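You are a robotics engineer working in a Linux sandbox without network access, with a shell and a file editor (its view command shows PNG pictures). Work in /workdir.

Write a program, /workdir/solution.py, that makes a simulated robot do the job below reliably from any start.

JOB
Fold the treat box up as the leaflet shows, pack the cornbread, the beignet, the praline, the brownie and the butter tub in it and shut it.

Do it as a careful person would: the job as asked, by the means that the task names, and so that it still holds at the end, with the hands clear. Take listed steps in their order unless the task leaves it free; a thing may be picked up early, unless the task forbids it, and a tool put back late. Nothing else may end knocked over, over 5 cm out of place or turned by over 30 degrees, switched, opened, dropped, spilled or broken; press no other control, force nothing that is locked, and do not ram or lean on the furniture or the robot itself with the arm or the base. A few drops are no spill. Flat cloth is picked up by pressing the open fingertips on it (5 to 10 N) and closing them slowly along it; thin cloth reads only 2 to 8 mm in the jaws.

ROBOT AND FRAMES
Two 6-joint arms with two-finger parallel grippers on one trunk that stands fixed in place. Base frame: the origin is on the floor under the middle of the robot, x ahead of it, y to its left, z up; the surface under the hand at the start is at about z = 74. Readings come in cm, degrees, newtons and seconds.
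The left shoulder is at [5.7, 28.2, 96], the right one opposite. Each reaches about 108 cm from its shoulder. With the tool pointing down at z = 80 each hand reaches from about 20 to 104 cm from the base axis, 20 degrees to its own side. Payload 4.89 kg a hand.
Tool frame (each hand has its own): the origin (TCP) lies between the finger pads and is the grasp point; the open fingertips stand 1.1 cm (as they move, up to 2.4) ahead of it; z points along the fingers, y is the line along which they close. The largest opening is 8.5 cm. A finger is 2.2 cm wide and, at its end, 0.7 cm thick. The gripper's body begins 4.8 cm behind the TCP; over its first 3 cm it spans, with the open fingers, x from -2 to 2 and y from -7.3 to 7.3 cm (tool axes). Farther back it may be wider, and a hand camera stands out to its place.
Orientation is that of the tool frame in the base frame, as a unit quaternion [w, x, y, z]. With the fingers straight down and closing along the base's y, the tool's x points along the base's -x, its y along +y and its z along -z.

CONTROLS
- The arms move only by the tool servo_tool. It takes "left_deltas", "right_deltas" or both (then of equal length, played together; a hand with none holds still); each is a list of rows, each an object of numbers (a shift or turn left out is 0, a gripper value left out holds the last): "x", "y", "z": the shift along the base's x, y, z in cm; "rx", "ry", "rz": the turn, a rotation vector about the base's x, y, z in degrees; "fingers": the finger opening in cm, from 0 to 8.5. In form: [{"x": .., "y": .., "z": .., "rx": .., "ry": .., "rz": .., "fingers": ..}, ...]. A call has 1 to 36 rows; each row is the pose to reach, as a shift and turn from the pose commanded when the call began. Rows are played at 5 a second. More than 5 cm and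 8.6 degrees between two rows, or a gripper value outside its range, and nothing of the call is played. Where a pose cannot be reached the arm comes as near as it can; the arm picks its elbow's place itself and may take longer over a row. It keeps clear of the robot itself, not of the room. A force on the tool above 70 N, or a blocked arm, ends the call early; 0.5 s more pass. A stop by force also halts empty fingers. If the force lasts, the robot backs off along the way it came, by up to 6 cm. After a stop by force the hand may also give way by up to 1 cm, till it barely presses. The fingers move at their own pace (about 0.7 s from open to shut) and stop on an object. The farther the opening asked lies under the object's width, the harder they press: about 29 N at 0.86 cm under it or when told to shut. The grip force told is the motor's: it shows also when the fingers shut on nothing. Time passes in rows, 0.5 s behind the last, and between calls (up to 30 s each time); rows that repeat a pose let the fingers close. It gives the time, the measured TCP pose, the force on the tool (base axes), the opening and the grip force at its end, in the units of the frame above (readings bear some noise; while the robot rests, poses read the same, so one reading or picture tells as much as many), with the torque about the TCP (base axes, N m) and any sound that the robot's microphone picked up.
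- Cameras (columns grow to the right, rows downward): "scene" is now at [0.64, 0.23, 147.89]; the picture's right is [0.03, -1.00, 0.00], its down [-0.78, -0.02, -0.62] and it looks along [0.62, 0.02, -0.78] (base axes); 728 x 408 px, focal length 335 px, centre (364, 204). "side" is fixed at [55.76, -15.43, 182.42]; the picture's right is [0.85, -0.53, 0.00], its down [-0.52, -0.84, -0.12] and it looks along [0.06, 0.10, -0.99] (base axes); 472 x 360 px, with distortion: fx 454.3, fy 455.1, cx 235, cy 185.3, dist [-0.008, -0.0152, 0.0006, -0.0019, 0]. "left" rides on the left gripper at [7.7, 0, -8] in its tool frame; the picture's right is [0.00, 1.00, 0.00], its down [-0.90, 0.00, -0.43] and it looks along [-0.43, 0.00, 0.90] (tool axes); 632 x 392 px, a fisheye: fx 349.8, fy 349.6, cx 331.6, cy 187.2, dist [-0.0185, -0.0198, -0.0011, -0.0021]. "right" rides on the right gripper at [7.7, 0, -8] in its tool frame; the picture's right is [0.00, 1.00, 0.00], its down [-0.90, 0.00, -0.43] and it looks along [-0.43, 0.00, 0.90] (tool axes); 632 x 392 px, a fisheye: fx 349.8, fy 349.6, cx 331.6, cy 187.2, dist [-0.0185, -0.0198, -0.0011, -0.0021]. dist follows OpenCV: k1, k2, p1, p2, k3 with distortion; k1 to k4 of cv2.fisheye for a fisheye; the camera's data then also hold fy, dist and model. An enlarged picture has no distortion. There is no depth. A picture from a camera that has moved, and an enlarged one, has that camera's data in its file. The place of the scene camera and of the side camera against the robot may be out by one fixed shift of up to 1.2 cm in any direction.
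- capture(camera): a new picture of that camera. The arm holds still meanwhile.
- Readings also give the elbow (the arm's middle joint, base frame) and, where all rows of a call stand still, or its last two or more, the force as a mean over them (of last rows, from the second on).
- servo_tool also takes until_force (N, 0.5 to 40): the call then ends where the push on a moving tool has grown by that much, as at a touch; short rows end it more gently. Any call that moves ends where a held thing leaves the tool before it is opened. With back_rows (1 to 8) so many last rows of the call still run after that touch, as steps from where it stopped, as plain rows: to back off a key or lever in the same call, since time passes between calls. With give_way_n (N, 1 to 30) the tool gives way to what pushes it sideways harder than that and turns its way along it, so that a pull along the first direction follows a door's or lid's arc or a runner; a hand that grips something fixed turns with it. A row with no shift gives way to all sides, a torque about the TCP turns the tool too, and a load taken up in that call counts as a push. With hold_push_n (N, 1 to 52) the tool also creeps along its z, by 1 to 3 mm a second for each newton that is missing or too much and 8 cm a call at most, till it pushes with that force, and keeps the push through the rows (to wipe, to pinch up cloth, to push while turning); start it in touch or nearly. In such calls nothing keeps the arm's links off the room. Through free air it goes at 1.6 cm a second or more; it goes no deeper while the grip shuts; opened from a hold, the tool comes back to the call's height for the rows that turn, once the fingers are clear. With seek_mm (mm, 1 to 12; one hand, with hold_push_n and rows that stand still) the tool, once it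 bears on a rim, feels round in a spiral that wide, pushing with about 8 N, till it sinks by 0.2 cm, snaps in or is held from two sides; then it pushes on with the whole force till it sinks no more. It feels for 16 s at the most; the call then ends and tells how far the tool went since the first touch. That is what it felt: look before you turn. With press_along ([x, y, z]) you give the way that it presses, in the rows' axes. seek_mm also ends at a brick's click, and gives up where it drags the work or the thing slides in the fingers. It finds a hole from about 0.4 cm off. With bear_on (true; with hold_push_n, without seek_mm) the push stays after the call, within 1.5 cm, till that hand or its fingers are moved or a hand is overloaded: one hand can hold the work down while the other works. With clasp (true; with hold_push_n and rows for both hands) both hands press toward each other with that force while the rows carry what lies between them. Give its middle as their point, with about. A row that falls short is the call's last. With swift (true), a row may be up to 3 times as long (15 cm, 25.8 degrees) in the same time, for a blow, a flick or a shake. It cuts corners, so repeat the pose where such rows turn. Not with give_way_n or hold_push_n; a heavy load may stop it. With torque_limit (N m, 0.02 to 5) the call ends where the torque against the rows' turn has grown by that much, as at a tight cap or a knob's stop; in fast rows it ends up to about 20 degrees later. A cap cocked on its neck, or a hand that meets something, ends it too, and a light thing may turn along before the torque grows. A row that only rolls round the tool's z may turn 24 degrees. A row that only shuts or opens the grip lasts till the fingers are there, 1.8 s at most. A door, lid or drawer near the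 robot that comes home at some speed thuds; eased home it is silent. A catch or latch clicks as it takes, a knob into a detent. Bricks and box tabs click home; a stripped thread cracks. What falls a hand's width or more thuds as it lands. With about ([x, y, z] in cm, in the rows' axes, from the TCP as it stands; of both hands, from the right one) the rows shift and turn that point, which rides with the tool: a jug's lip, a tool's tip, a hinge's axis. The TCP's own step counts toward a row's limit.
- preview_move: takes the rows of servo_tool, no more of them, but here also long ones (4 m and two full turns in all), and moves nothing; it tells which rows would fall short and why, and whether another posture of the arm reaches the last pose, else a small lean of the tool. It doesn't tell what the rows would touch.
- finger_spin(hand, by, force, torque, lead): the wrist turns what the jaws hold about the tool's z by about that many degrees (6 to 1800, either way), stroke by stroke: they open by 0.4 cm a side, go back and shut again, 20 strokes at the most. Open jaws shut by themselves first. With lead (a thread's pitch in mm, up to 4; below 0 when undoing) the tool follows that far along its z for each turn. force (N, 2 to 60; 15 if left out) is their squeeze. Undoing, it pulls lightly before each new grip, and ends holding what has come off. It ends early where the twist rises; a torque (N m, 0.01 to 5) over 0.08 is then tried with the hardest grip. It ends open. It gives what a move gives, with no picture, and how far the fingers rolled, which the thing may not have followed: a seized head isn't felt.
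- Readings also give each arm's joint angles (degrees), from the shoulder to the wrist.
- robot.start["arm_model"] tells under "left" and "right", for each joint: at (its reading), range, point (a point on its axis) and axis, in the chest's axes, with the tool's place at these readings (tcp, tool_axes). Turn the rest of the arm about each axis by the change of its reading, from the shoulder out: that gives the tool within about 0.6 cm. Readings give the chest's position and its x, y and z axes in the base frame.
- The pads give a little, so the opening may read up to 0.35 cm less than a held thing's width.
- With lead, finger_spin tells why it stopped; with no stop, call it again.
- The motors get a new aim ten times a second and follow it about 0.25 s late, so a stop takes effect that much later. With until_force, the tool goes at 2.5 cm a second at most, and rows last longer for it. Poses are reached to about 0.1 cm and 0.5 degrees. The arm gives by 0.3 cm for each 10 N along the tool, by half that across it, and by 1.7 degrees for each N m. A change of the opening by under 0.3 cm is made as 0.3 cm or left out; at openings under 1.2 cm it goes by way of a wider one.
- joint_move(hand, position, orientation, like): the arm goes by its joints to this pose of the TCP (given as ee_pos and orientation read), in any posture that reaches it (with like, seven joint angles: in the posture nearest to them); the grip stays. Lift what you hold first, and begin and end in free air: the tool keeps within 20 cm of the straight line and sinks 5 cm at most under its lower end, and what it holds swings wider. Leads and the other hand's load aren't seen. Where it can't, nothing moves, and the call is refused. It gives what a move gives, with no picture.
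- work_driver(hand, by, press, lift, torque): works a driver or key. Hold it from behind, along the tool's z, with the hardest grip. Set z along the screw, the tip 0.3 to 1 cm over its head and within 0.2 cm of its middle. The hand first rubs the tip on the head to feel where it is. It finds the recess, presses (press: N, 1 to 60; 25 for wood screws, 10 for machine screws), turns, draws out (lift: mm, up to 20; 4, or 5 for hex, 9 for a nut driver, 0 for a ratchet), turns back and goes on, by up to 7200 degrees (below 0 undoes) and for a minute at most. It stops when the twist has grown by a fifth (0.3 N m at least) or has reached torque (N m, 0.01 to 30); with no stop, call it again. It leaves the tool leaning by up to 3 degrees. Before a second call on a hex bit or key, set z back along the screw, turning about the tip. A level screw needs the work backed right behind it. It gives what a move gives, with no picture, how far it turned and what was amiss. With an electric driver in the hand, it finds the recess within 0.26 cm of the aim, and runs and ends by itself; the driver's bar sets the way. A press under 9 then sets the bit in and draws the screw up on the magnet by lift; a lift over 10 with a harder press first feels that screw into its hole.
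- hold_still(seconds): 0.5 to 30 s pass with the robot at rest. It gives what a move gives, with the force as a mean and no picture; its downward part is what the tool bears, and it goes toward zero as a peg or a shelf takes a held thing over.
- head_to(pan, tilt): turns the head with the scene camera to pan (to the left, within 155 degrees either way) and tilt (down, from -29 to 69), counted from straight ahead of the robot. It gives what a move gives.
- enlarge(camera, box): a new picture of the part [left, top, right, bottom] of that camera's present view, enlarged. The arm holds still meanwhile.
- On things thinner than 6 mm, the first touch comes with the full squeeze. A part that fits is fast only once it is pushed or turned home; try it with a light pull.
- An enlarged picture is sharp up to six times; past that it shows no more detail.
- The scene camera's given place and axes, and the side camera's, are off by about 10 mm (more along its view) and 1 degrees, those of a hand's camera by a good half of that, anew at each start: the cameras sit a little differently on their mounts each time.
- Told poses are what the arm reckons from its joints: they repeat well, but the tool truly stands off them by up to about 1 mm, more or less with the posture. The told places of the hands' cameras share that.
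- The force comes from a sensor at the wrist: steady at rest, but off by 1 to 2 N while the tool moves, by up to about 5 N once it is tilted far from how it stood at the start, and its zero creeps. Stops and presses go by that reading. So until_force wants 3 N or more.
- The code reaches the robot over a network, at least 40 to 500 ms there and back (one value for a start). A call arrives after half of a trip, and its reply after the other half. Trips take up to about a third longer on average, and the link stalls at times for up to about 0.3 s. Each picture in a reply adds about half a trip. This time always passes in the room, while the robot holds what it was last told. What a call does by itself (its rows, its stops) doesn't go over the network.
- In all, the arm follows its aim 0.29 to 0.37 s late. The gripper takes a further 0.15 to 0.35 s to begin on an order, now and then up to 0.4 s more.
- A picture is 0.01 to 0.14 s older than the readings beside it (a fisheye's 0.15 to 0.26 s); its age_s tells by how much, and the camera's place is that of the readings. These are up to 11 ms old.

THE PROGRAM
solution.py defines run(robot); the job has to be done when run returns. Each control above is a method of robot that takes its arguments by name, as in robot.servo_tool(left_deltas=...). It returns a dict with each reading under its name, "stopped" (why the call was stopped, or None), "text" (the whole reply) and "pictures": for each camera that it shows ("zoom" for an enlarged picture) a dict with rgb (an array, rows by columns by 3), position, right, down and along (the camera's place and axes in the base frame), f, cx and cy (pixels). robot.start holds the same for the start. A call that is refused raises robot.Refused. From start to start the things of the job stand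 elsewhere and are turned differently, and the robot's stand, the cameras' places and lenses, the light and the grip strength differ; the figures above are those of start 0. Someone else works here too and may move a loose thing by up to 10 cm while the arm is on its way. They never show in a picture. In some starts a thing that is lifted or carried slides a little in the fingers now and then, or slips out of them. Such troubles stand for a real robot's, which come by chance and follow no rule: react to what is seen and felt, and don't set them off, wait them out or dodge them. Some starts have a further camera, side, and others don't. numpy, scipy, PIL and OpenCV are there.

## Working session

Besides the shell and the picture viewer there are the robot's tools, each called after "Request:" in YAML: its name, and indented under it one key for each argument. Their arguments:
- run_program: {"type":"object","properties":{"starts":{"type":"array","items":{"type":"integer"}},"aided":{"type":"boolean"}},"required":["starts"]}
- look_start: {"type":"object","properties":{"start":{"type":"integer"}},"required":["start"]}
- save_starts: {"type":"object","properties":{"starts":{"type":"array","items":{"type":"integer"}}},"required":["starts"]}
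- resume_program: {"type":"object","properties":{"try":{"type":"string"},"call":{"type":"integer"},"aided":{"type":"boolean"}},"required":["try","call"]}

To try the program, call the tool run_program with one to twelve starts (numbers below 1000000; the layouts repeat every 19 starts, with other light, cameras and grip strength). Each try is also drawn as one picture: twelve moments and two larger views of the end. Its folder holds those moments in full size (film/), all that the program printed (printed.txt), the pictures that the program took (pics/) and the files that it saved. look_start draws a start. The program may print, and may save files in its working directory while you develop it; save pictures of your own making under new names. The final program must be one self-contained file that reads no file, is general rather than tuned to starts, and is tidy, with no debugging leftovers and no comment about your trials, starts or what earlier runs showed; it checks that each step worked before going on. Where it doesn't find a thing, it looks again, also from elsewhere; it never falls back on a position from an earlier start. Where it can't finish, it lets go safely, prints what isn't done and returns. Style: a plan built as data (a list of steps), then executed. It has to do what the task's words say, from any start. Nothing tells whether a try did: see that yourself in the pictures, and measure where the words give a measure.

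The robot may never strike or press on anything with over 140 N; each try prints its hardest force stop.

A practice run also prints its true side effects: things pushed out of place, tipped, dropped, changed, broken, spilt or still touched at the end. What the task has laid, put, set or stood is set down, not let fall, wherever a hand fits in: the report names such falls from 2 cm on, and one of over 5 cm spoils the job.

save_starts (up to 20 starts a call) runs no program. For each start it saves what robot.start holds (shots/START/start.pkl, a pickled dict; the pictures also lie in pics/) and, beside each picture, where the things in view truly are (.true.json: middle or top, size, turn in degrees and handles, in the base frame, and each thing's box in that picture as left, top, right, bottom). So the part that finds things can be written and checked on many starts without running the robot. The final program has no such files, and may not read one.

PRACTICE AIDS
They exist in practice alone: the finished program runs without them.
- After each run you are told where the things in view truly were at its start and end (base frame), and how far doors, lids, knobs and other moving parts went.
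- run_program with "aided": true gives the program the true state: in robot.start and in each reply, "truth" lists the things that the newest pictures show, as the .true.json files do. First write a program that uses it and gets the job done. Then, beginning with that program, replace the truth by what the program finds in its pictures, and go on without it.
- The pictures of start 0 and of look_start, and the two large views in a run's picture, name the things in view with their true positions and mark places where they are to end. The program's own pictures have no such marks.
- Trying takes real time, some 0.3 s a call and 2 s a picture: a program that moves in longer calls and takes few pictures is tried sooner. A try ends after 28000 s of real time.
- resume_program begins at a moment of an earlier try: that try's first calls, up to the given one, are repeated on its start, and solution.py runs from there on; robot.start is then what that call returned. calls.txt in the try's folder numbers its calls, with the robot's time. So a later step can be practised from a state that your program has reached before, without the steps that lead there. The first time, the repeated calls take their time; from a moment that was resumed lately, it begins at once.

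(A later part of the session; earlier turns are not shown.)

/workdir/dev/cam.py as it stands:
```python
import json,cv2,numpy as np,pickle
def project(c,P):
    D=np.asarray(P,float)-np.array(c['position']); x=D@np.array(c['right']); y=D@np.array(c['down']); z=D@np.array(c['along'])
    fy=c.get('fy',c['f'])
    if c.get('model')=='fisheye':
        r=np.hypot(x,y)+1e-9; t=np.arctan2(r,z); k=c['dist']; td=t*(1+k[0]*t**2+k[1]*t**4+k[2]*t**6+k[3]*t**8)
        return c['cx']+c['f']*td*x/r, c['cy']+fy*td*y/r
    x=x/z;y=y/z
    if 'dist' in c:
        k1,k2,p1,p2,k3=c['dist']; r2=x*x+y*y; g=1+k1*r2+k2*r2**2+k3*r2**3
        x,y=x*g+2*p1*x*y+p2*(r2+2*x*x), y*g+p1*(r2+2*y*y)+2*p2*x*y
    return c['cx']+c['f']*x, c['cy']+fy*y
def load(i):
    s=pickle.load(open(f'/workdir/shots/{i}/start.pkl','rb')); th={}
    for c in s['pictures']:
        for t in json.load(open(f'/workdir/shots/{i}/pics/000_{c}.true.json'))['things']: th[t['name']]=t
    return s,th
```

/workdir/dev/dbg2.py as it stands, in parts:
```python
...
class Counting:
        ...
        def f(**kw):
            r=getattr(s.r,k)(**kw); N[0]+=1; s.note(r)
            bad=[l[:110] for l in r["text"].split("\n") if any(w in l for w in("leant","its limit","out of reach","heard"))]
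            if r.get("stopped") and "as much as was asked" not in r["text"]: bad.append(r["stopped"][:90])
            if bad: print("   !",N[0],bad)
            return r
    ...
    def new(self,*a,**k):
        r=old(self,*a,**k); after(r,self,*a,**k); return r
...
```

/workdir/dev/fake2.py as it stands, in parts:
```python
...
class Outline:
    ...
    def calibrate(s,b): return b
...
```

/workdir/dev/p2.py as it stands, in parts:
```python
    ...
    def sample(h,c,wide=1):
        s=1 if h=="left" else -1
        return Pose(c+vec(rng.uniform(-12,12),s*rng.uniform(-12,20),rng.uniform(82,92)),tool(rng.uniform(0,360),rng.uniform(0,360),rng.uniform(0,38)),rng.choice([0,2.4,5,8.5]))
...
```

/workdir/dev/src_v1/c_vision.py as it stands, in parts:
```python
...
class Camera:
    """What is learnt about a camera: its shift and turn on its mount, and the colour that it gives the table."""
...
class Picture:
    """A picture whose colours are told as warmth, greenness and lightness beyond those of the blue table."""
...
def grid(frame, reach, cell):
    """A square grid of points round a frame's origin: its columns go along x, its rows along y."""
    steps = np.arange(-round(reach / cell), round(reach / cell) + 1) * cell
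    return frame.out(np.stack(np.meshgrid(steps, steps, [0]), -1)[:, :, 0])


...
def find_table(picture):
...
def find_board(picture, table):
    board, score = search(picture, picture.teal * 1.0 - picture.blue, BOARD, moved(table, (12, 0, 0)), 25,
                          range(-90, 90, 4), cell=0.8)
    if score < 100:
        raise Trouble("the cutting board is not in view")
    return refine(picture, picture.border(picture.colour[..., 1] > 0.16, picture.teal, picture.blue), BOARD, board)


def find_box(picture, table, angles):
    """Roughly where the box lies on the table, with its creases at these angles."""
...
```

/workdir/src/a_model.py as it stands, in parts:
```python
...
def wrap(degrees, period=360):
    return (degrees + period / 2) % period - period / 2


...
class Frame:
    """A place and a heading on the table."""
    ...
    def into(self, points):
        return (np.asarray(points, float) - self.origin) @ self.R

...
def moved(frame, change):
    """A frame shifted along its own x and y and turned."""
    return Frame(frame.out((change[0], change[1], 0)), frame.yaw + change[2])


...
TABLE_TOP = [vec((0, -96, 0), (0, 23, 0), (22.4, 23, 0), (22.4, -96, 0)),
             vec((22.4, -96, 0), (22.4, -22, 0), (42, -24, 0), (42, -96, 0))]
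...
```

```bash
cd /workdir && ls; ls shots | tr '\n' ' '; ls runs | tail -8; cat dev/fake2.py; python3 -c "
import pickle
L=pickle.load(open('dev/layouts.pkl','rb')); print(type(L)); print(L if len(str(L))<3000 else str(L)[:3000])"
```

```text
dev
pics
runs
shots
solution.py
src
start0
0 1 10 11 12 13 14 15 16 17 18 2 3 4 5 6 7 8 9 059_start19
059_start20
059_start21
059_start23
059_start25
059_start26
059_start27
059_start28
"dry run without physics or pictures"
import sys,json,time,io,contextlib; sys.path.insert(0,'/workdir/dev')
from cam import load
import os; os.chdir('/tmp')
exec(open('/workdir/solution.py').read())
L=pickle.load(open('/workdir/dev/layouts.pkl','rb')); CUR={}
class Fake:
    Refused=RuntimeError
    def __init__(s,i):
        st,th=load(i); s.start=dict(st); s.t=0; CUR.update(i=i,th=th)
        s.P={h:(vec(*st[h+'_ee_pos']),DOWN,8.5) for h in HANDS}
    def rep(s,stop=None):
        r=dict(s.start); r['t']=s.t; r['text']='as much as was asked' if stop else ''; r['stopped']=stop
        for h,(p,R,w) in s.P.items():
            q=Rotation.from_matrix(R).as_quat(); r[h+'_ee_pos']=p; r[h+'_orientation']=[q[3],*q[:3]]; r[h+'_grip_width']=w; r[h+'_finger_force']=3
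        return r
    def servo_tool(s,**kw):
        touch=kw.get('until_force')==4
        for h in HANDS:
            rows=kw.get(h+'_deltas')
            if not rows: continue
            A=np.array([[r[k] for k in('x','y','z','rx','ry','rz')] for r in rows]); A=np.vstack([np.zeros(6),A])
            assert len(rows)<=36 and np.linalg.norm(np.diff(A[:,:3],axis=0),axis=1).max()<=5.0
            Rs=Rotation.from_rotvec(np.radians(A[:,3:])); assert np.degrees((Rs[1:]*Rs[:-1].inv()).magnitude()).max()<=8.6
            f=0.6 if touch else 1
            p,R,w=s.P[h]; s.P[h]=(p+f*A[-1,:3],turned(f*A[-1,3:])@R,rows[-1]['fingers']); n=len(rows)
        s.t+=n*.2+.9
        return s.rep('touch' if touch else None)
    def capture(s,**kw): s.t+=.5; return s.rep()
    def hold_still(s,seconds): s.t+=seconds+.3; return s.rep()
    enlarge=head_to=capture
class Outline:
    def __init__(s,*a): pass
    def match(s,*a): LASTM[:]=1,999; return 1
    def calibrate(s,b): return b
    def fit(s,b,a,u): return b,{**dict.fromkeys(u,0),**a}
class Pic:
    card=blue=warm=0; border=lambda *a:0
Job.picture=lambda s,c:Pic()
find_table=lambda p:Frame(*L[CUR['i']]['table']); find_box=lambda *a:Frame(*L[CUR['i']]['box']); find_board=lambda *a:Frame(*L[CUR['i']]['board'])
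search=lambda p,v,f,a,*k:(a,0); refine=lambda p,r,f,a:a
find_foods=lambda p,names,*a:{n:vec(*CUR['th'][n]['centre']) for n in names}
def fit_food(p,food,a,r):
    t=CUR['th'][[n for n in FOODS if FOODS[n] is food][0]]; return Frame(a.origin,t['yaw']),1
EdgeLift.bear_on_edge=lambda s,*a:s.length-0.3
K=[0]
def _f(s,h): K[0]+=1; return vec(0,0,5.0)
Arms.force=_f
EdgeLift.feel_table=lambda s,*a:(0.0,vec(0,0,0))
wrapm(LockFront,'attempt',lambda r,s,job:setattr(job.arms,'clicks',2))
zoom=lambda *a:0
def one(i):
    t=time.time(); SEEN.clear(); N[0]=0; b=io.StringIO()
    with contextlib.redirect_stdout(b): run(Fake(i))
    out=[]; 
    for l in b.getvalue().splitlines():
        if l[0].isdigit(): step=l.split()[0]
        elif not any(w in l for w in('saw','survey','grip')) or len(sys.argv)>2:
            if 'hover' in l and 'score1.' in l and 'lean0' in l: continue
            out.append(step+':'+' '.join(l.split()))
    return f"L{i} cpu{time.time()-t:.0f} calls{N[0]} "+' | '.join(out)
from multiprocessing import Pool
with Pool(2) as p:
    for r in p.imap(one,eval(sys.argv[1])): print(r,flush=True)
<class 'dict'>
{0: {'box': (array([ 77.2, -12.7,  74. ]), 13.0), 'table': (array([36.172583,  7.772583, 74.      ]), 45.0), 'board': (array([47.2773592 , 10.47863348, 74.        ]), 44.0)}, 1: {'box': (array([ 37.8, -20. ,  74. ]), 28.0), 'table': (array([20.81949354, 20.48321611, 74.        ]), 2.0), 'board': (array([31.0902562 , 11.87902589, 74.        ]), 4.0)}, 2: {'box': (array([ 31.5, -30.3,  74. ]), 3.0), 'table': (array([19.9, 10.5, 74. ]), 0.0), 'board': (array([30.89756331,  5.63959799, 74.        ]), 2.0)}, 3: {'box': (array([ 39.3, -21.7,  74. ]), -5.0), 'table': (array([19.9, 20.5, 74. ]), 0.0), 'board': (array([31.2902562 , 17.22097411, 74.        ]), -4.0)}, 4: {'box':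 (array([ 46.2, -26.1,  74. ]), -11.0), 'table': (array([24.60487375, 13.84152299, 74.        ]), 1.0), 'board': (array([34.9, 11.3, 74. ]), 0.0)}, 5: {'box': (array([ 68.9, -23.1,  74. ]), -2.0), 'table': (array([49.9, 20.5, 74. ]), 0.0), 'board': (array([61. , 13.4, 74. ]), 0.0)}, 6: {'box': (array([ 37.9, -25.4,  74. ]), 18.0), 'table': (array([25.60487375, 16.35847701, 74.        ]), -1.0), 'board': (array([36.39756331, 13.33959799, 74.        ]), 2.0)}, 7: {'box': (array([ 46.2, -25. ,  74. ]), -17.0), 'table': (array([24.9, 15.5, 74. ]), 0.0), 'board': (array([35.69756331, 13.63959799, 74.        ]), 2.0)}, 8: {'box': (array([ 35.7, -15.6,  74. ]), 15.0), 'table': (array([19.9, 25.5, 74. ]), 0.0), 'board': (array([31.10548186, 24.89065618, 74.        ]), -177.0)}, 9: {'box': (array([ 50.1, -17.3,  74. ]), -15.0), 'table': (array([30., 24., 74.]), 0.0), 'board': (array([36.59939078, 24.43019037, 74.        ]), -1.0)}, 10: {'box': (array([ 38. , -29.3,  74. ]), -22.0), 'table': (array([19.9, 15.5, 74. ]), 0.0), 'board': (array([30.59756331,  7.46040201, 74.        ]), -2.0)}, 11: {'box': (array([ 40. , -21.5,  74. ]), 11.0), 'table': (array([19.60487375, 19.44152299, 74.        ]), 1.0), 'board': (array([30.89939078, 11.76980963, 74.        ]), 1.0)}, 12: {'box': (array([ 38.8, -23.6,  74. ]), -4.0), 'table': (array([19.81949354, 22.41678389, 74.        ]), -2.0), 'board': (array([30.59756331, 13.83959799, 74.        ]), 2.0)}, 13: {'box': (array([ 42.9, -24.2,  74. ]), -8.0), 'table': (array([26.1, 16.4, 74. ]), 0.0), 'board': (array([36.1, 19.7, 74. ]), 0.0)}, 14: {'box': (array([ 40.4, -17.8,  74. ]), -29.0), 'table': (array([24.9, 25.5, 74. ]), 0.0), 'board': (array([36.49756331, 17.66040201, 74.        ]), -2.0)}, 15: {'box': (array([ 40.6, -24. ,  74. ]), 27.0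), 'table': (array([19.9, 20.5, 74. ]), 0.0), 'board': (array([32.3, 14.5, 74. ]), 0.0)}, 16: {'box': (array([ 42.3, -21.7,  74. ]), -23.0), 'table': (array([19.9, 20.5, 74. ]), 0.0), 'board': (array([30.49451814, 13.80934382, 74.        ]), 3.0)}, 17: {'box': (array([ 41.5, -21.8,  74. ]), -5.0), 'table': (array([25.00487375, 24.55847701, 74.        ]), -1.0), 'board': (array([36.29939078, 22.66980963, 74.        ]), 1.0)}, 18: {'box': (array([ 40.1, -22.9,  74. ]), -26.0), 'table': (array([20.90487375, 21.85847701, 
```

Request:
save_starts:
  starts: [19,20,21,22,23,24,25,26,27,28,29,30,31,32,33,34,35,36,37,38]

```text
shots/19: start.pkl, pics/000_scene.true.json, pics/000_right.true.json, pics/000_left.true.json, pics/000_side.true.json
shots/20: start.pkl, pics/000_scene.true.json, pics/000_right.true.json, pics/000_left.true.json, pics/000_side.true.json
shots/21: start.pkl, pics/000_scene.true.json, pics/000_right.true.json, pics/000_left.true.json, pics/000_side.true.json
shots/22: start.pkl, pics/000_scene.true.json, pics/000_right.true.json, pics/000_left.true.json, pics/000_side.true.json
shots/23: start.pkl, pics/000_scene.true.json, pics/000_right.true.json, pics/000_left.true.json, pics/000_side.true.json
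shots/24: start.pkl, pics/000_scene.true.json, pics/000_right.true.json, pics/000_left.true.json, pics/000_side.true.json
shots/25: start.pkl, pics/000_scene.true.json, pics/000_right.true.json, pics/000_left.true.json, pics/000_side.true.json
shots/26: start.pkl, pics/000_scene.true.json, pics/000_right.true.json, pics/000_left.true.json, pics/000_side.true.json
shots/27: start.pkl, pics/000_scene.true.json, pics/000_right.true.json, pics/000_left.true.json, pics/000_side.true.json
shots/28: start.pkl, pics/000_scene.true.json, pics/000_right.true.json, pics/000_left.true.json, pics/000_side.true.json
shots/29: start.pkl, pics/000_scene.true.json, pics/000_right.true.json, pics/000_left.true.json, pics/000_side.true.json
shots/30: start.pkl, pics/000_scene.true.json, pics/000_right.true.json, pics/000_left.true.json, pics/000_side.true.json
shots/31: start.pkl, pics/000_scene.true.json, pics/000_right.true.json, pics/000_left.true.json, pics/000_side.true.json
shots/32: start.pkl, pics/000_scene.true.json, pics/000_right.true.json, pics/000_left.true.json, pics/000_side.true.json
shots/33: start.pkl, pics/000_scene.true.json, pics/000_right.true.json, pics/000_left.true.json, pics/000_side.true.json
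shots/34: start.pkl, pics/000_scene.true.json, pics/000_right.true.json, pics/000_left.true.json, pics/000_side.true.json
shots/35: start.pkl, pics/000_scene.true.json, pics/000_right.true.json, pics/000_left.true.json, pics/000_side.true.json
shots/36: start.pkl, pics/000_scene.true.json, pics/000_right.true.json, pics/000_left.true.json, pics/000_side.true.json
shots/37: start.pkl, pics/000_scene.true.json, pics/000_right.true.json, pics/000_left.true.json, pics/000_side.true.json
shots/38: start.pkl, pics/000_scene.true.json, pics/000_right.true.json, pics/000_left.true.json, pics/000_side.true.json
```

```bash
cd /workdir && cat dev/cam.py; ls shots/2 shots/2/* ; ls runs/059_start21 runs/059_start21/pics | head -40
```

```text
import json,cv2,numpy as np,pickle
def project(c,P):
    D=np.asarray(P,float)-np.array(c['position']); x=D@np.array(c['right']); y=D@np.array(c['down']); z=D@np.array(c['along'])
    fy=c.get('fy',c['f'])
    if c.get('model')=='fisheye':
        r=np.hypot(x,y)+1e-9; t=np.arctan2(r,z); k=c['dist']; td=t*(1+k[0]*t**2+k[1]*t**4+k[2]*t**6+k[3]*t**8)
        return c['cx']+c['f']*td*x/r, c['cy']+fy*td*y/r
    x=x/z;y=y/z
    if 'dist' in c:
        k1,k2,p1,p2,k3=c['dist']; r2=x*x+y*y; g=1+k1*r2+k2*r2**2+k3*r2**3
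        x,y=x*g+2*p1*x*y+p2*(r2+2*x*x), y*g+p1*(r2+2*y*y)+2*p2*x*y
    return c['cx']+c['f']*x, c['cy']+fy*y
def load(i):
    s=pickle.load(open(f'/workdir/shots/{i}/start.pkl','rb')); th={}
    for c in s['pictures']:
        for t in json.load(open(f'/workdir/shots/{i}/pics/000_{c}.true.json'))['things']: th[t['name']]=t
    return s,th
shots/2/start.pkl

shots/2:
pics
start.pkl

shots/2/pics:
000_left.json
000_left.png
000_left.true.json
000_right.json
000_right.png
000_right.true.json
000_scene.json
000_scene.png
000_scene.true.json
000_side.json
000_side.png
000_side.true.json
runs/059_start21:
calls.txt
film
film.png
pics
printed.txt
solution.py
state0.pkl
state1.pkl

runs/059_start21/pics:
000_left.json
000_left.png
000_right.json
000_right.png
000_scene.json
000_scene.png
000_side.json
000_side.png
001_scene.json
001_scene.png
004_right.json
004_right.png
008_right.json
008_right.png
012_right.json
012_right.png
016_right.json
016_right.png
020_left.json
020_left.png
023_left.json
023_left.png
027_left.json
027_left.png
031_left.json
031_left.png
034_left.json
034_left.png
035_right.json
```

```bash
cd /workdir && cat > dev/vt.py <<'EOF'
import sys,glob,os; sys.path.insert(0,'/workdir/dev')
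from cam import load
import pickle
exec(''.join(open(f).read() for f in sorted(glob.glob('/workdir/src/[a-c]_*.py'))))
np.set_printoptions(precision=1, suppress=True, linewidth=200)
L=pickle.load(open('/workdir/dev/layouts.pkl','rb'))
def one(i):
    s,th=load(i); cam=Camera(1.5,1); pic=Picture(s['pictures']['scene'],cam)
    T=Frame(*L[i%19]['table'])
    try:
        t=find_table(pic); o=f"table {T.into(t.origin)[:2]} {wrap(t.yaw-T.yaw):+.1f}"
        B=Frame((*th['treat box']['centre'][:2],74),th['treat box']['yaw']+180)
        b=find_box(pic,t,{}); o+=f" box {B.into(b.origin)[:2]} {wrap(b.yaw-B.yaw):+.1f} rel {t.into(b.origin)[:2]-T.into(B.origin)[:2]}"
        bd=find_board(pic,t); c=th['teal cutting board']; o+=f" board {bd.origin[:2]-c['centre'][:2]} {wrap(bd.yaw-c['yaw'],90):+.1f}"
    except Trouble as e: o=str(e)
    return f"{i} L{i%19} {o}"
if __name__=='__main__':
    from multiprocessing import Pool
    with Pool(2) as p:
        for r in p.imap(one,eval(sys.argv[1])): print(r,flush=True)
EOF
OMP_NUM_THREADS=1 python3 dev/vt.py "range(39)"; python3 -c "
import json
for t in json.load(open('shots/21/pics/000_scene.true.json'))['things']: print({k:v for k,v in t.items() if k in('name','centre','top','size','yaw')})"
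```

```text
0 L0 table [-0.2 -2.9] +0.1 box [ 4.4 -2.3] +0.5 rel [ 2.7 -1.4] board [ 3.3 -1. ] +0.1
{'name': 'treat box', 'centre': [31.5, -30.3, 74.1], 'size': [17.2, 14.9, 0.2], 'yaw': -177.0}
{'name': 'cornbread', 'centre': [26.6, 13.5, 75.9], 'size': [4.6, 4.6, 2.3], 'yaw': -84.0}
{'name': 'treat box inside', 'top': [31.5, -30.4, 74.2], 'size': [14.6, 11.6], 'yaw': -177.0}
{'name': 'beignet', 'centre': [27.1, -2.5, 76.0], 'size': [4.7, 4.5, 2.4], 'yaw': -85.0}
{'name': 'praline', 'centre': [34.9, 9.7, 75.7], 'size': [4.3, 4.1, 1.8], 'yaw': -68.0}
{'name': 'brownie', 'centre': [26.9, 5.5, 75.8], 'size': [4.2, 4.2, 2.1], 'yaw': -94.0}
{'name': 'butter tub', 'centre': [35.2, 1.7, 75.9], 'size': [4.5, 4.5, 2.3], 'yaw': -88.0}
{'name': 'box leaflet', 'centre': [51.9, 10.5, 87.3], 'size': [42.0, 19.3, 26.5], 'yaw': -90.0}
{'name': 'treat box left back ear', 'centre': [43.3, -39.7, 74.1]}
{'name': 'treat box left lid wing', 'centre': [43.0, -50.0, 74.1]}
{'name': 'treat box left side', 'centre': [42.8, -29.6, 74.1]}
{'name': 'door lever', 'centre': [67.2, 56.1, 102.1]}
{'name': 'treat box left front ear', 'centre': [42.1, -19.5, 74.1]}
{'name': 'teal cutting board', 'centre': [30.9, 5.6, 74.4], 'size': [24.0, 17.0, 0.8], 'yaw': -88.0}
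{'name': 'treat box back wall', 'centre': [32.1, -40.5, 74.1]}
{'name': 'treat box lid', 'centre': [32.7, -50.2, 74.1]}multiprocessing.pool.RemoteTraceback: 
"""
Traceback (most recent call last):
  File "/workdir/dev/vt.py", line 14, in one
    bd=find_board(pic,t); c=th['teal cutting board']; o+=f" board {bd.origin[:2]-c['centre'][:2]} {wrap(bd.yaw-c['yaw'],90):+.1f}"
                            ~~^^^^^^^^^^^^^^^^^^^^^^
KeyError: 'teal cutting board'
"""

The above exception was the direct cause of the following exception:

Traceback (most recent call last):
  File "/workdir/dev/vt.py", line 20, in <module>
    for r in p.imap(one,eval(sys.argv[1])): print(r,flush=True)
             ~~~~~~^^^^^^^^^^^^^^^^^^^^^^^
KeyError: 'teal cutting board'
```

View /workdir/shots/21/pics/000_scene.png

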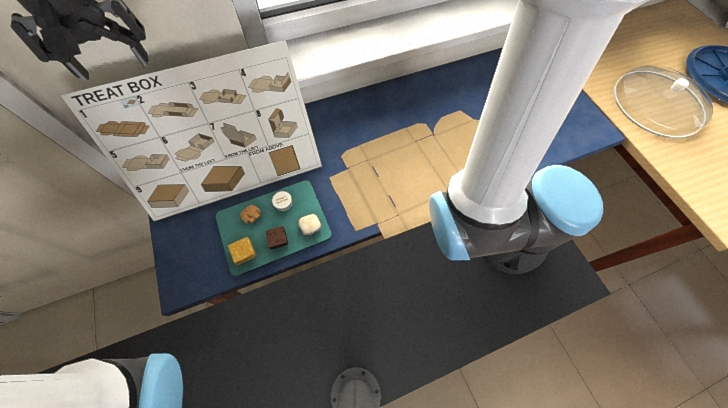

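```bash
cd /workdir && sed -i "s/c=th\['teal cutting board'\]; o+=.*/c=Frame(*L[i%19]['board']); o+=f\" board {c.into(bd.origin)[:2]} {wrap(bd.yaw-c.yaw,180):+.1f}\"/" dev/vt.py && OMP_NUM_THREADS=1 python3 dev/vt.py "range(39)"
```

```text
0 L0 table [-0.2 -2.9] +0.1 box [ 4.4 -2.3] +0.5 rel [ 2.7 -1.4] board [ 1.7 -3. ] +0.1
1 L1 table [0.  0.1] -2.0 box [ 0.6 -1.7] +0.2 rel [ 2.7 -0.7] board [ 1.2 -0.1] +0.5
2 L2 table [-0.8  0.5] +2.0 box [-0.   1.3] +1.2 rel [-0.7  0.3] board [-0.8  1.4] +0.2
3 L3 table [-0.1 -1.3] +0.1 box [ 0.6 -0.4] -0.6 rel [0.6 0.8] board [ 0.2 -0.5] -0.6
4 L4 table [0.2 1.1] -1.0 box [0.9 0.8] +0.1 rel [ 1.5 -0.1] board [0.3 0.7] -0.1
5 L5 table [ 0.7 -0.5] -0.2 box [ 2.5 -1.1] -0.3 rel [ 1.9 -0.7] board [ 2.1 -0.5] -0.0
6 L6 table [-0.6  0.5] -0.2 box [0.4 0.7] -0.7 rel [0.9 0.3] board [0.5 0.6] -1.5
7 L7 table [ 0.6 -1.2] +0.3 box [ 2.2 -2.4] -0.1 rel [ 0.5 -1.9] board [ 1.2 -0.7] +0.4
8 L8 table [-0.4  0.2] -0.1 box [ 0.2 -0.6] +0.3 rel [ 0.7 -0.7] board [ 0.3 -0.5] +0.1
9 L9 table [-5.7  2.5] -0.0 box [ 0.5 -0.8] -0.1 rel [ 5.9 -3.4] board [-0.1  0.3] +0.5
10 L10 table [-0.6 -1.1] -0.4 box [ 0.3 -1.4] -0.3 rel [ 0.7 -0.2] board [-0.4 -1.3] -0.4
11 L11 table [-0.  -0.6] -0.8 box [ 0.2 -1. ] +0.8 rel [ 1.  -0.1] board [-0.  -1.1] +0.5
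12 L12 table [ 0.8 -1.6] +1.9 box [ 1.2 -0.4] +0.3 rel [-1.1  0.5] board [ 0.9 -0.8] +0.3
13 L13 table [-0.4  0.7] -0.8 box [1.  1.1] -0.6 rel [2.1 0.5] board [1.1 1. ] -0.3
14 L14 table [-0.9  1. ] -0.1 box [-0.6  0.9] -0.7 rel [0.9 0.2] board [-0.4  1.1] +1.0
15 L15 table [-0.5  1.9] +0.9 box [1.6 1.4] +1.4 rel [ 0.7 -0.2] board [-0.1  2. ] +1.1
16 L16 table [-0.1  1.1] -0.3 box [0.  0.5] +0.2 rel [ 0.5 -0.5] board [-0.   1.2] +0.3
17 L17 table [-2.1 -1.3] +0.3 box [-1.6 -2.1] -0.5 rel [ 0.1 -0.7] board [-1.6 -0.7] -1.0
18 L18 table [-0.6  0.6] -0.2 box [0.3 0.8] -0.7 rel [1.3 0.1] board [0.5 0.8] -0.9
19 L0 table [-1.5  4. ] +0.6 box [-2.   3.9] +0.2 rel [1.4 0.2] board [0.4 3.4] +0.8
20 L1 table [-1.5  1.7] -1.1 box [0.7 0.1] +1.6 rel [ 3.  -0.9] board [-0.1  1.4] +1.3
21 L2 table [0.7 1.8] -0.6 box [1.1 1.6] -0.3 rel [ 0.8 -0. ] board [0.8 1.5] -0.8
22 L3 table [ 2.4 -2.3] +5.0 box [2.4 0.3] -0.8 rel [-3.5  0.8] board [1.9 0.4] -0.6
23 L4 table [-0.5 -0.5] -1.3 box [-0.2 -1. ] -0.7 rel [1. 0.] board [-0.3 -1.2] -0.6
24 L5 the cutting board is not in view
25 L6 table [-4.1  1. ] +1.4 box [-1.8  2.3] +0.6 rel [0.7 0.2] board [-2.8  1.7] +0.1
26 L7 table [1.1 1.3] -0.9 box [0.8 1.5] -1.4 rel [0.8 0.2] board [1.5 1.2] -0.4
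27 L8 table [0.7 1.5] +0.0 box [ 1.6 -0.1] +0.7 rel [ 0.8 -1.2] board [-1.  -2.1] +0.1
28 L9 table [-5.4  1.5] +0.6 box [ 1.3 -1.2] +0.5 rel [ 5.9 -3.3] board [ 0.1 -0.2] +1.0
29 L10 table [-1.6  1.3] -0.1 box [-1.6  0.7] -0.1 rel [ 0.4 -0. ] board [-1.4  1. ] -0.6
30 L11 table [-0.5  0.2] -0.2 box [ 0.4 -0.1] +1.5 rel [ 1.  -0.2] board [-0.4 -0.3] +1.2
31 L12 table [-2.5 -1.1] +1.7 box [-2.4 -0.1] +0.4 rel [-1.3  0.4] board [-2.5 -0.1] +0.2
32 L13 table [-1.4 -0.9] +0.0 box [ 0.8 -1.3] +0.5 rel [ 2.  -0.5] board [ 0.3 -0.9] +0.8
33 L14 table [ 2.7 -0.8] -0.0 box [3.6 1.6] +0.7 rel [1.2 0.4] board [ 3.3 -0.1] +0.3
34 L15 table [-1.   1.1] +0.1 box [0.  0.8] +0.3 rel [ 0.6 -0.4] board [-0.7  1.1] -0.0
35 L16 table [1.1 1.5] -0.5 box [1.  2.3] -0.3 rel [1.2 0.3] board [1.1 1.6] -0.1
36 L17 the box is not in view
37 L18 table [-1.2 -2.2] +1.3 box [ 1.1 -0.9] +1.2 rel [0.8 0.5] board [-0.2 -1.6] +0.4
38 L0 table [-2.8 -0.5] -0.1 box [ 0.3 -1.5] +0.7 rel [ 2.3 -0.9] board [-1.  -0.8] -0.3
```

```bash
cd /workdir && cat dev/mont.py; python3 dev/mont.py /tmp/m.png 3 runs/059_start21/pics/{001_scene,004_right,008_right,012_right,016_right,020_left,023_left,027_left,031_left}.png; python3 dev/mont.py /tmp/m2.png 2 shots/{24,36,22,9}/pics/000_scene.png
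```

```text
import sys,glob
from PIL import Image, ImageDraw
d=sorted(glob.glob('/workdir/runs/*'))[-1] if sys.argv[1]=='last' else glob.glob(f'/workdir/runs/{sys.argv[1]}*')[0]
pat=sys.argv[2]; cols=int(sys.argv[3]); 
fs=sorted(glob.glob(f'{d}/pics/*{pat}.png')); fs=[f for f in fs if '/000_' not in f]
if len(sys.argv)>4: fs=eval('fs['+sys.argv[4]+']')
sc=float(sys.argv[5]) if len(sys.argv)>5 else 1
ims=[Image.open(f) for f in fs]; ims=[i.resize((int(i.width*sc),int(i.height*sc)),Image.LANCZOS) for i in ims]
w=max(i.width for i in ims);h=max(i.height for i in ims)
W=Image.new('RGB',(w*cols,h*((len(ims)+cols-1)//cols)))
for j,im in enumerate(ims):
    ImageDraw.Draw(im).text((3,3),fs[j].split('/')[-1],fill=(255,255,0)); W.paste(im,((j%cols)*w,(j//cols)*h))
W.save('/tmp/a.png'); print(d,len(fs),W.size)Traceback (most recent call last):
  File "/workdir/dev/mont.py", line 3, in <module>
    d=sorted(glob.glob('/workdir/runs/*'))[-1] if sys.argv[1]=='last' else glob.glob(f'/workdir/runs/{sys.argv[1]}*')[0]
                                                                           ~~~~~~~~~~~~~~~~~~~~~~~~~~~~~~~~~~~~~~~~~~^^^
IndexError: list index out of range
Traceback (most recent call last):
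  File "/workdir/dev/mont.py", line 3, in <module>
    d=sorted(glob.glob('/workdir/runs/*'))[-1] if sys.argv[1]=='last' else glob.glob(f'/workdir/runs/{sys.argv[1]}*')[0]
                                                                           ~~~~~~~~~~~~~~~~~~~~~~~~~~~~~~~~~~~~~~~~~~^^^
IndexError: list index out of range
```

```bash
cd /workdir && cat > dev/mo.py <<'EOF'
import sys
from PIL import Image, ImageDraw
out,cols,sc,*fs=sys.argv[1:]; cols=int(cols); sc=float(sc)
ims=[Image.open(f).convert('RGB') for f in fs]; ims=[i.resize((int(i.width*sc),int(i.height*sc)),Image.LANCZOS) for i in ims]
w=max(i.width for i in ims);h=max(i.height for i in ims)
W=Image.new('RGB',(w*cols,h*((len(ims)+cols-1)//cols)))
for j,im in enumerate(ims):
    ImageDraw.Draw(im).text((3,3),fs[j][-34:],fill=(255,255,0)); W.paste(im,((j%cols)*w,(j//cols)*h))
W.save(out)
EOF
python3 dev/mo.py /tmp/m.png 3 0.7 runs/059_start21/pics/{001_scene,004_right,008_right,012_right,016_right,020_left,023_left,027_left,031_left}.png; python3 dev/mo.py /tmp/m2.png 2 0.9 shots/{24,36,22,9}/pics/000_scene.png
```

```text
(no output)
```

View /tmp/m.png

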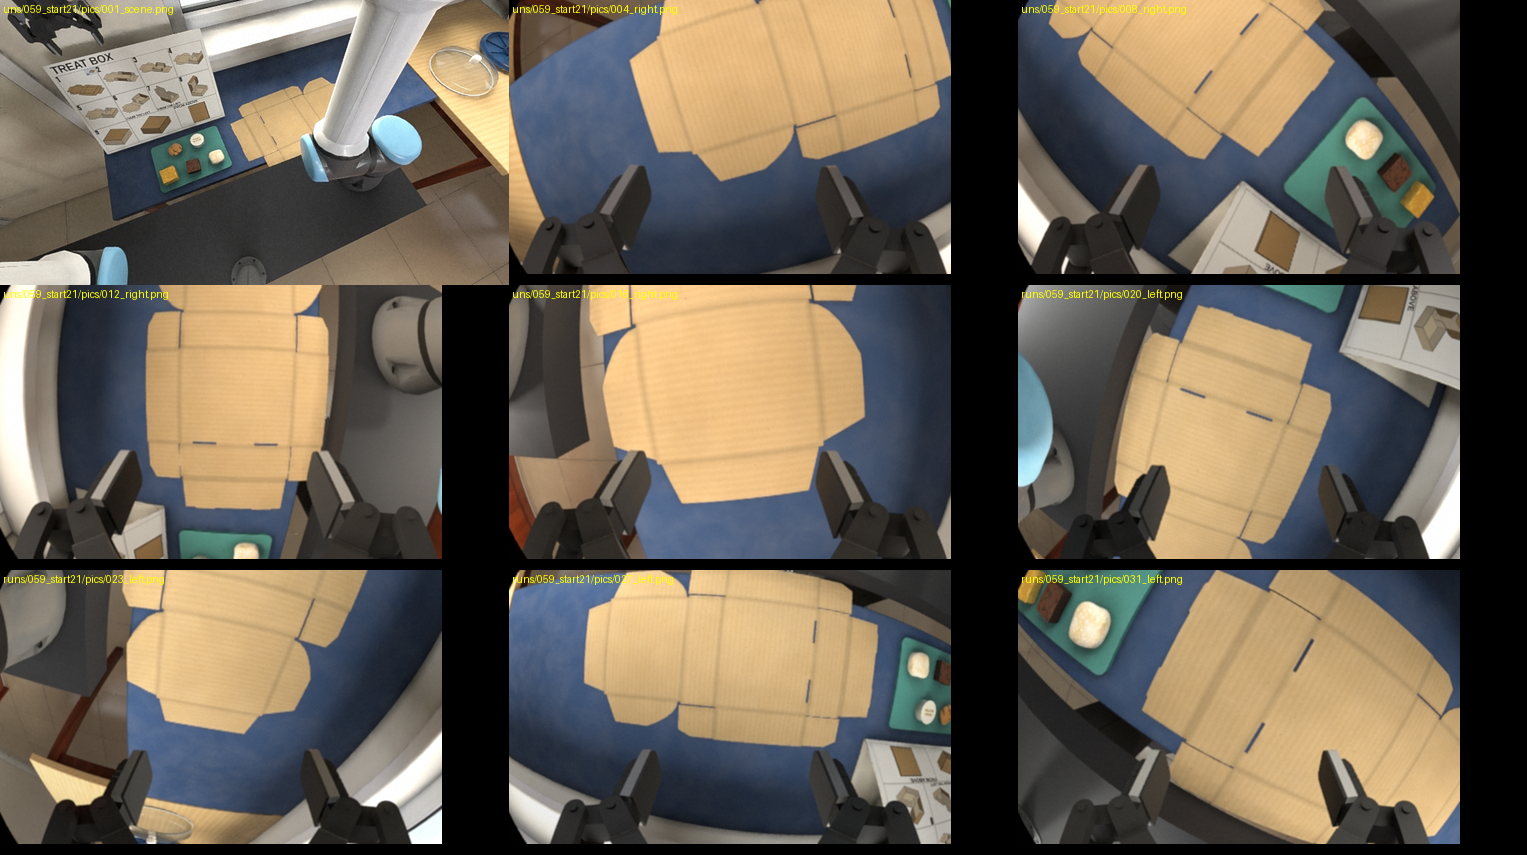

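View /tmp/m2.png

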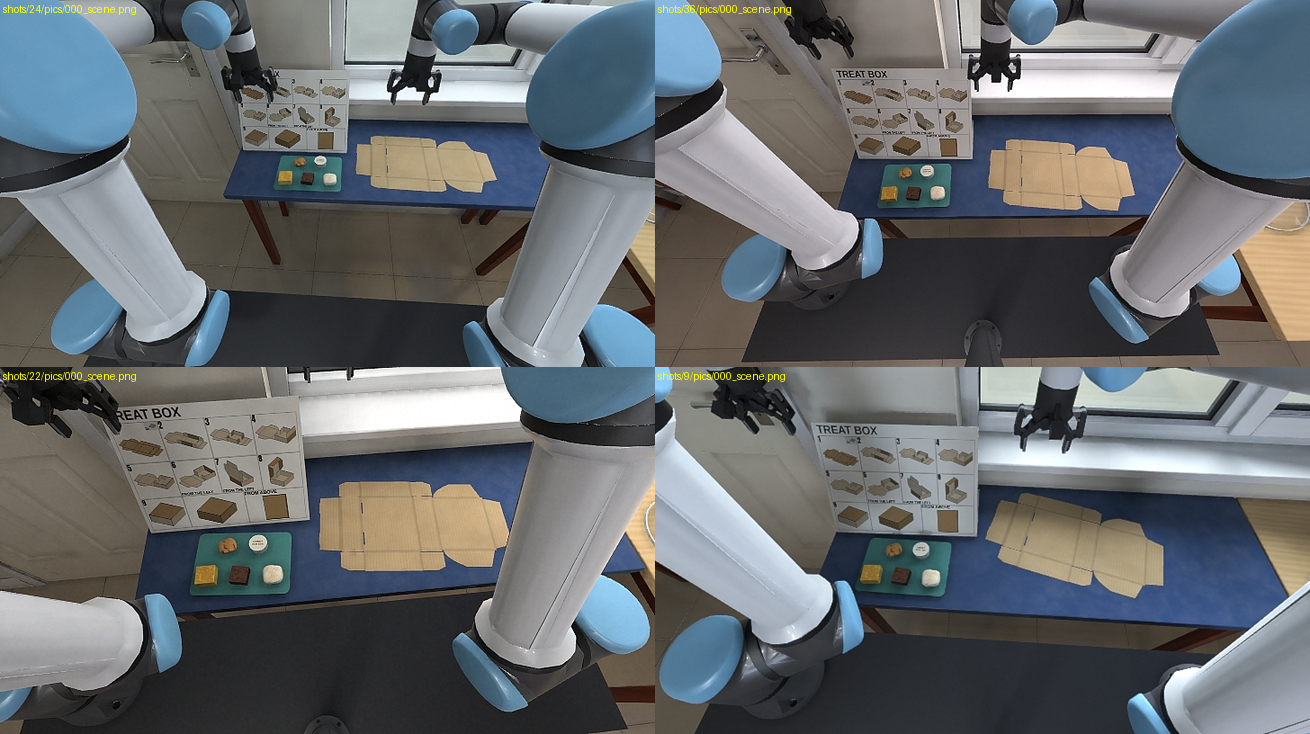

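```bash
cd /workdir && cat > /tmp/t.py <<'EOF'
exec(open('/workdir/dev/vt.py').read().split("def one")[0])
np.set_printoptions(precision=2)
from cam import project
for i in range(39):
    s,th=load(i); d=s['pictures']['scene']; cam=Camera(1.5,1); pic=Picture(d,cam)
    B=Frame((*th['treat box']['centre'][:2],74),th['treat box']['yaw']+180); T=Frame(*L[i%19]['table']); D=Frame(*L[i%19]['board'])
    card=np.median(pic.sample(pic.colour,grid(B,6,0.5)).reshape(-1,3),axis=0)
    tab=np.median(pic.sample(pic.colour,grid(moved(T,(34,-40,0)),3,0.5)).reshape(-1,3),axis=0)
    tab2=np.median(pic.sample(pic.colour,grid(moved(T,(10,17,0)),2,0.5)).reshape(-1,3),axis=0)
    bd=np.median(pic.sample(pic.colour,grid(D,8,0.5)).reshape(-1,3),axis=0)
    print(i,cam.table_colour,'tab',tab,tab2,'card',card,'board',bd)
EOF
OMP_NUM_THREADS=1 python3 /tmp/t.py
```

```text
0 [-0.6  -0.05  4.06] tab [ 0.1  -0.    0.01] [ 0.    0.01 -0.09] card [0.98 0.11 0.82] board [0.11 0.3  0.12]
1 [-0.56 -0.02  3.81] tab [0.1  0.01 0.02] [ 0.02 -0.   -0.24] card [1.02 0.12 0.97] board [0.1  0.29 0.33]
2 [-0.55 -0.05  3.98] tab [-0.05  0.    0.13] [ 0.06 -0.01 -0.13] card [1.   0.11 1.14] board [0.11 0.31 0.37]
3 [-0.31 -0.1   3.76] tab [0.95 0.12 0.61] [ 0.03 -0.01 -0.11] card [0.99 0.13 1.05] board [0.09 0.31 0.35]
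4 [-0.58 -0.05  3.92] tab [1.02 0.11 0.55] [ 0.03  0.   -0.1 ] card [1.03 0.11 0.65] board [0.12 0.3  0.25]
5 [-0.46 -0.06  4.22] tab [1.04 0.11 0.48] [-0.01 -0.   -0.23] card [1.04 0.12 0.65] board [ 0.1   0.29 -0.01]
6 [-0.55 -0.04  4.07] tab [-0.02 -0.   -0.08] [ 0.02  0.   -0.08] card [1.01 0.11 0.95] board [0.11 0.3  0.31]
7 [-0.56 -0.04  4.17] tab [1.04 0.11 0.58] [ 0.01 -0.01 -0.47] card [1.02 0.11 0.82] board [ 0.13  0.28 -0.01]
8 [-0.63 -0.05  4.31] tab [ 0.02  0.   -0.25] [ 0.17  0.01 -0.65] card [1.   0.11 0.77] board [ 0.19  0.29 -0.22]
9 [-0.69 -0.04  4.44] tab [ 1.04  0.1  -0.06] [ 0.15 -0.   -0.57] card [1.01 0.11 0.51] board [ 0.16  0.3  -0.2 ]
10 [-0.67 -0.06  4.12] tab [0.73 0.05 0.47] [ 0.01 -0.   -0.24] card [0.98 0.11 0.86] board [0.13 0.32 0.3 ]
11 [-0.56 -0.04  4.32] tab [0.7  0.04 0.43] [-0.01 -0.   -0.22] card [1.   0.11 0.86] board [0.13 0.32 0.29]
12 [-0.62 -0.05  4.15] tab [0.97 0.1  0.57] [ 0.02  0.01 -0.3 ] card [0.94 0.11 0.86] board [0.09 0.31 0.26]
13 [-0.68 -0.04  4.32] tab [ 0.15  0.01 -0.1 ] [ 0.56  0.22 -0.2 ] card [1.01 0.11 0.67] board [ 0.21  0.3  -0.17]
14 [-0.9  -0.    4.17] tab [ 0.02  0.01 -0.11] [ 0.07  0.   -0.48] card [1.03 0.1  0.83] board [0.1  0.3  0.08]
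15 [-0.61 -0.05  4.39] tab [1.03 0.11 0.45] [ 0.05 -0.   -0.38] card [1.02 0.11 0.68] board [0.12 0.31 0.03]
16 [-0.6  -0.05  4.02] tab [1.04 0.11 0.43] [ 0.17 -0.   -0.52] card [1.01 0.1  0.68] board [0.15 0.3  0.1 ]
17 [-0.64 -0.06  4.  ] tab [-0.    0.   -0.12] [ 0.11  0.   -0.25] card [1.04 0.11 0.7 ] board [0.16 0.3  0.07]
18 [-0.47 -0.07  3.9 ] tab [0.95 0.11 0.57] [ 0.08 -0.01 -0.27] card [0.99 0.13 1.05] board [0.07 0.31 0.38]
19 [-0.51 -0.03  4.07] tab [0.01 0.   0.15] [ 0.05 -0.01 -0.01] card [0.98 0.11 1.01] board [0.1  0.3  0.33]
20 [-0.55 -0.04  3.98] tab [ 0.03  0.   -0.04] [ 0.06 -0.02 -0.43] card [1.02 0.12 1.02] board [0.1  0.32 0.24]
21 [-0.45 -0.03  4.09] tab [-0.01 -0.   -0.06] [ 0.02 -0.   -0.05] card [0.96 0.11 1.14] board [0.09 0.29 0.38]
22 [-0.57 -0.05  4.25] tab [1.02 0.11 0.66] [ 0.    0.   -0.32] card [1.01 0.11 0.78] board [0.1  0.3  0.05]
23 [-0.54 -0.04  4.45] tab [1.   0.11 0.5 ] [ 0.   -0.02 -0.58] card [1.01 0.11 0.67] board [ 0.1   0.32 -0.07]
24 [-0.66 -0.04  4.36] tab [1.01 0.11 0.61] [ 0.04  0.   -0.27] card [1.01 0.11 0.68] board [ 0.1   0.26 -0.1 ]
25 [-0.65 -0.04  4.27] tab [-0.01  0.   -0.24] [ 0.09  0.   -0.19] card [1.   0.11 0.73] board [0.13 0.24 0.08]
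26 [-0.57 -0.03  4.08] tab [1.04 0.11 0.47] [ 0.05 -0.01 -0.47] card [1.02 0.12 0.65] board [0.13 0.28 0.02]
27 [-0.59 -0.07  4.25] tab [ 0.04  0.01 -0.1 ] [0.08 0.13 0.71] card [1.03 0.12 0.67] board [0.1  0.32 0.  ]
28 [-0.62 -0.06  4.75] tab [ 1.02  0.1  -0.11] [ 0.19 -0.   -0.66] card [0.97 0.11 0.56] board [ 0.22  0.27 -0.39]
29 [-0.67 -0.08  3.81] tab [ 0.03  0.01 -0.07] [ 0.08 -0.01 -0.12] card [0.94 0.11 1.19] board [0.13 0.27 0.3 ]
30 [-0.43 -0.06  4.28] tab [0.86 0.08 0.34] [ 0.05 -0.01 -0.69] card [1.   0.12 0.79] board [ 0.12  0.31 -0.06]
31 [-0.5  -0.04  3.81] tab [0.01 0.   0.02] [ 0.06 -0.01 -0.41] card [1.01 0.13 0.96] board [0.12 0.26 0.27]
32 [-0.51 -0.05  4.31] tab [ 0.05 -0.   -0.25] [ 0.02 -0.01 -0.59] card [0.99 0.11 0.83] board [ 0.18  0.28 -0.12]
33 [-0.5  -0.06  4.15] tab [0.98 0.12 0.76] [ 0.01 -0.01 -0.23] card [0.99 0.12 0.99] board [0.07 0.27 0.19]
34 [-0.56 -0.04  4.2 ] tab [0.85 0.07 0.49] [ 0.09 -0.01 -0.34] card [1.02 0.12 0.66] board [0.1  0.3  0.15]
35 [-0.4  -0.03  4.13] tab [0.98 0.11 0.65] [ 0.08 -0.   -0.29] card [0.98 0.12 0.84] board [0.06 0.28 0.26]
36 [-0.57 -0.07  4.35] tab [0.99 0.11 0.63] [-0.   0.  -0.4] card [1.   0.11 0.72] board [ 0.1   0.28 -0.08]
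37 [-0.57 -0.05  4.29] tab [1.   0.12 0.67] [ 0.02 -0.   -0.33] card [1.   0.11 0.86] board [0.13 0.31 0.24]
38 [-0.49 -0.04  3.99] tab [ 0.01 -0.   -0.11] [ 0.07 -0.   -0.03] card [0.94 0.11 0.79] board [0.18 0.28 0.21]
```

```bash
cd /workdir && cat runs/059_start21/pics/004_right.json | head -c 900; echo; for d in runs/05[2-9]*; do echo $d $(ls $d/pics/*.png | sed 's/.*\///;s/.png//' | sed -n 4,15p | tr '\n' ' '); done
```

```text
{"position": [33.66, -48.63, 104.94], "right": [0.2302, 0.9731, -0.0013], "down": [0.9569, -0.2261, 0.1825], "along": [0.1773, -0.0433, -0.9832], "f": 349.8, "cx": 331.6, "cy": 187.2, "fy": 349.6, "dist": [-0.0185, -0.0198, -0.0011, -0.0021], "model": "fisheye", "age_s": 0.224}
runs/052_start3 297_zoom
runs/053_start3 296_zoom
runs/054_start3 306_scene 307_zoom
runs/055_start10 000_side 001_scene 004_right 008_right 012_right 016_right 020_left 023_left 027_left 031_left 040_left 041_right
runs/055_start12 000_side 001_scene 004_right 008_right 012_right 016_right 020_left 023_left 027_left 031_left 040_left 041_right
runs/055_start14 000_side 001_scene 004_right 008_right 012_right 016_right 020_left 024_left 028_left 032_left 041_left 042_right
runs/055_start16 000_side 001_scene 004_right 008_right 012_right 016_right 020_left 024_left 028_left 032_left 041_left 042_right
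runs/055_start2 000_side 001_scene 004_right 008_right 012_right 016_right 020_left 023_left 027_left 031_left 040_left 041_right
runs/055_start3 000_side 001_scene 004_right 008_right 012_right 016_right 020_left 024_left 028_left 032_left 041_left 042_right
runs/056_start3 000_side
runs/057_start3 437_left 438_right 441_left 442_right 445_left 446_right 449_left 450_right 451_scene 452_zoom
runs/058_start12 278_left 279_right 285_left 286_right 302_left 303_right 304_scene 305_zoom
runs/059_start19 000_side 001_scene 004_right 008_right 012_right 016_right 020_left 023_left 027_left 031_left 034_left 035_right
runs/059_start20 000_side 001_scene 004_right 008_right 012_right 016_right 020_left 024_left 028_left 032_left 035_left 036_right
runs/059_start21 000_side 001_scene 004_right 008_right 012_right 016_right 020_left 023_left 027_left 031_left 034_left 035_right
runs/059_start23 000_side 001_scene 004_right 008_right 012_right 016_right 020_left 023_left 027_left 031_left 034_left 035_right
runs/059_start25 000_side 001_scene 004_right 008_right 012_right 016_right 020_left 023_left 027_left 032_left 035_left 036_right
runs/059_start26 000_side 001_scene 004_right 008_right 012_right 016_right 020_left 024_left 028_left 032_left 035_left 036_right
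runs/059_start27 000_side 001_scene 004_right 008_right 012_right 016_right 020_left 023_left 027_left 031_left 034_left 035_right
runs/059_start28 000_side 001_scene 004_right 008_right 012_right 016_right 020_left 023_left 027_left 031_left 034_left 035_right
```

```bash
cd /workdir && cat > dev/sv.py <<'EOF'
exec(open('/workdir/dev/vt.py').read().split("def one")[0])
import json
from PIL import Image
def pic_of(f,cams):
    d=json.load(open(f[:-4]+'.json')); d={k:(np.array(v) if isinstance(v,list) else v) for k,v in d.items()}; d['rgb']=np.array(Image.open(f).convert('RGB'))
    return Picture(d,cams[f.split('_')[-1][:-4]])
def survey_pics(run):
    cams={"scene": Camera(1.5, 1), "left": Camera(0.6, 0.6), "right": Camera(0.6, 0.6)}
    fs=[f for f in sorted(glob.glob(run+'/pics/*.png')) if '/000_' not in f][:9]
    return [pic_of(f,cams) for f in fs],int(run.split('start')[1])
RUNS=sorted(glob.glob('/workdir/runs/055_*')+glob.glob('/workdir/runs/059_*'))
EOF
cat > /tmp/t.py <<'EOF'
exec(open('/workdir/dev/sv.py').read())
ims=[]
for run in RUNS[:12]:
    pics,i=survey_pics(run); T=Frame(*L[i%19]['table']); B=Frame(*L[i%19]['box'])
    o=Outline(pics,T,B,{}); o.calibrate(B)
    P=grid(moved(T,(20,-35,0)),70,0.5)[:,70:-70]
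    hand=np.max([p.sample(p.blue|p.teal,P) for p in pics[1:]],axis=0); sc=pics[0].sample(pics[0].blue|pics[0].teal,P)
    im=np.uint8(np.dstack([hand,sc,sc])*255)
    for poly in TABLE_TOP:
        q=(poly[:,:2]-(20,-35))/0.5+140-(70,0); cv2.polylines(im,[np.int32(q)],True,(0,255,0))
    im=np.ascontiguousarray(im.transpose(1,0,2)[::-1,::-1]); cv2.putText(im,str(i),(2,14),0,0.5,(255,255,0)); ims.append(im)
W=np.vstack([np.hstack(ims[k:k+3]) for k in range(0,12,3)]); Image.fromarray(W).resize((int(W.shape[1]*1.7),int(W.shape[0]*1.7))).save('/tmp/m.png')
EOF
OMP_NUM_THREADS=1 python3 /tmp/t.py
```

```text
(no output)
```

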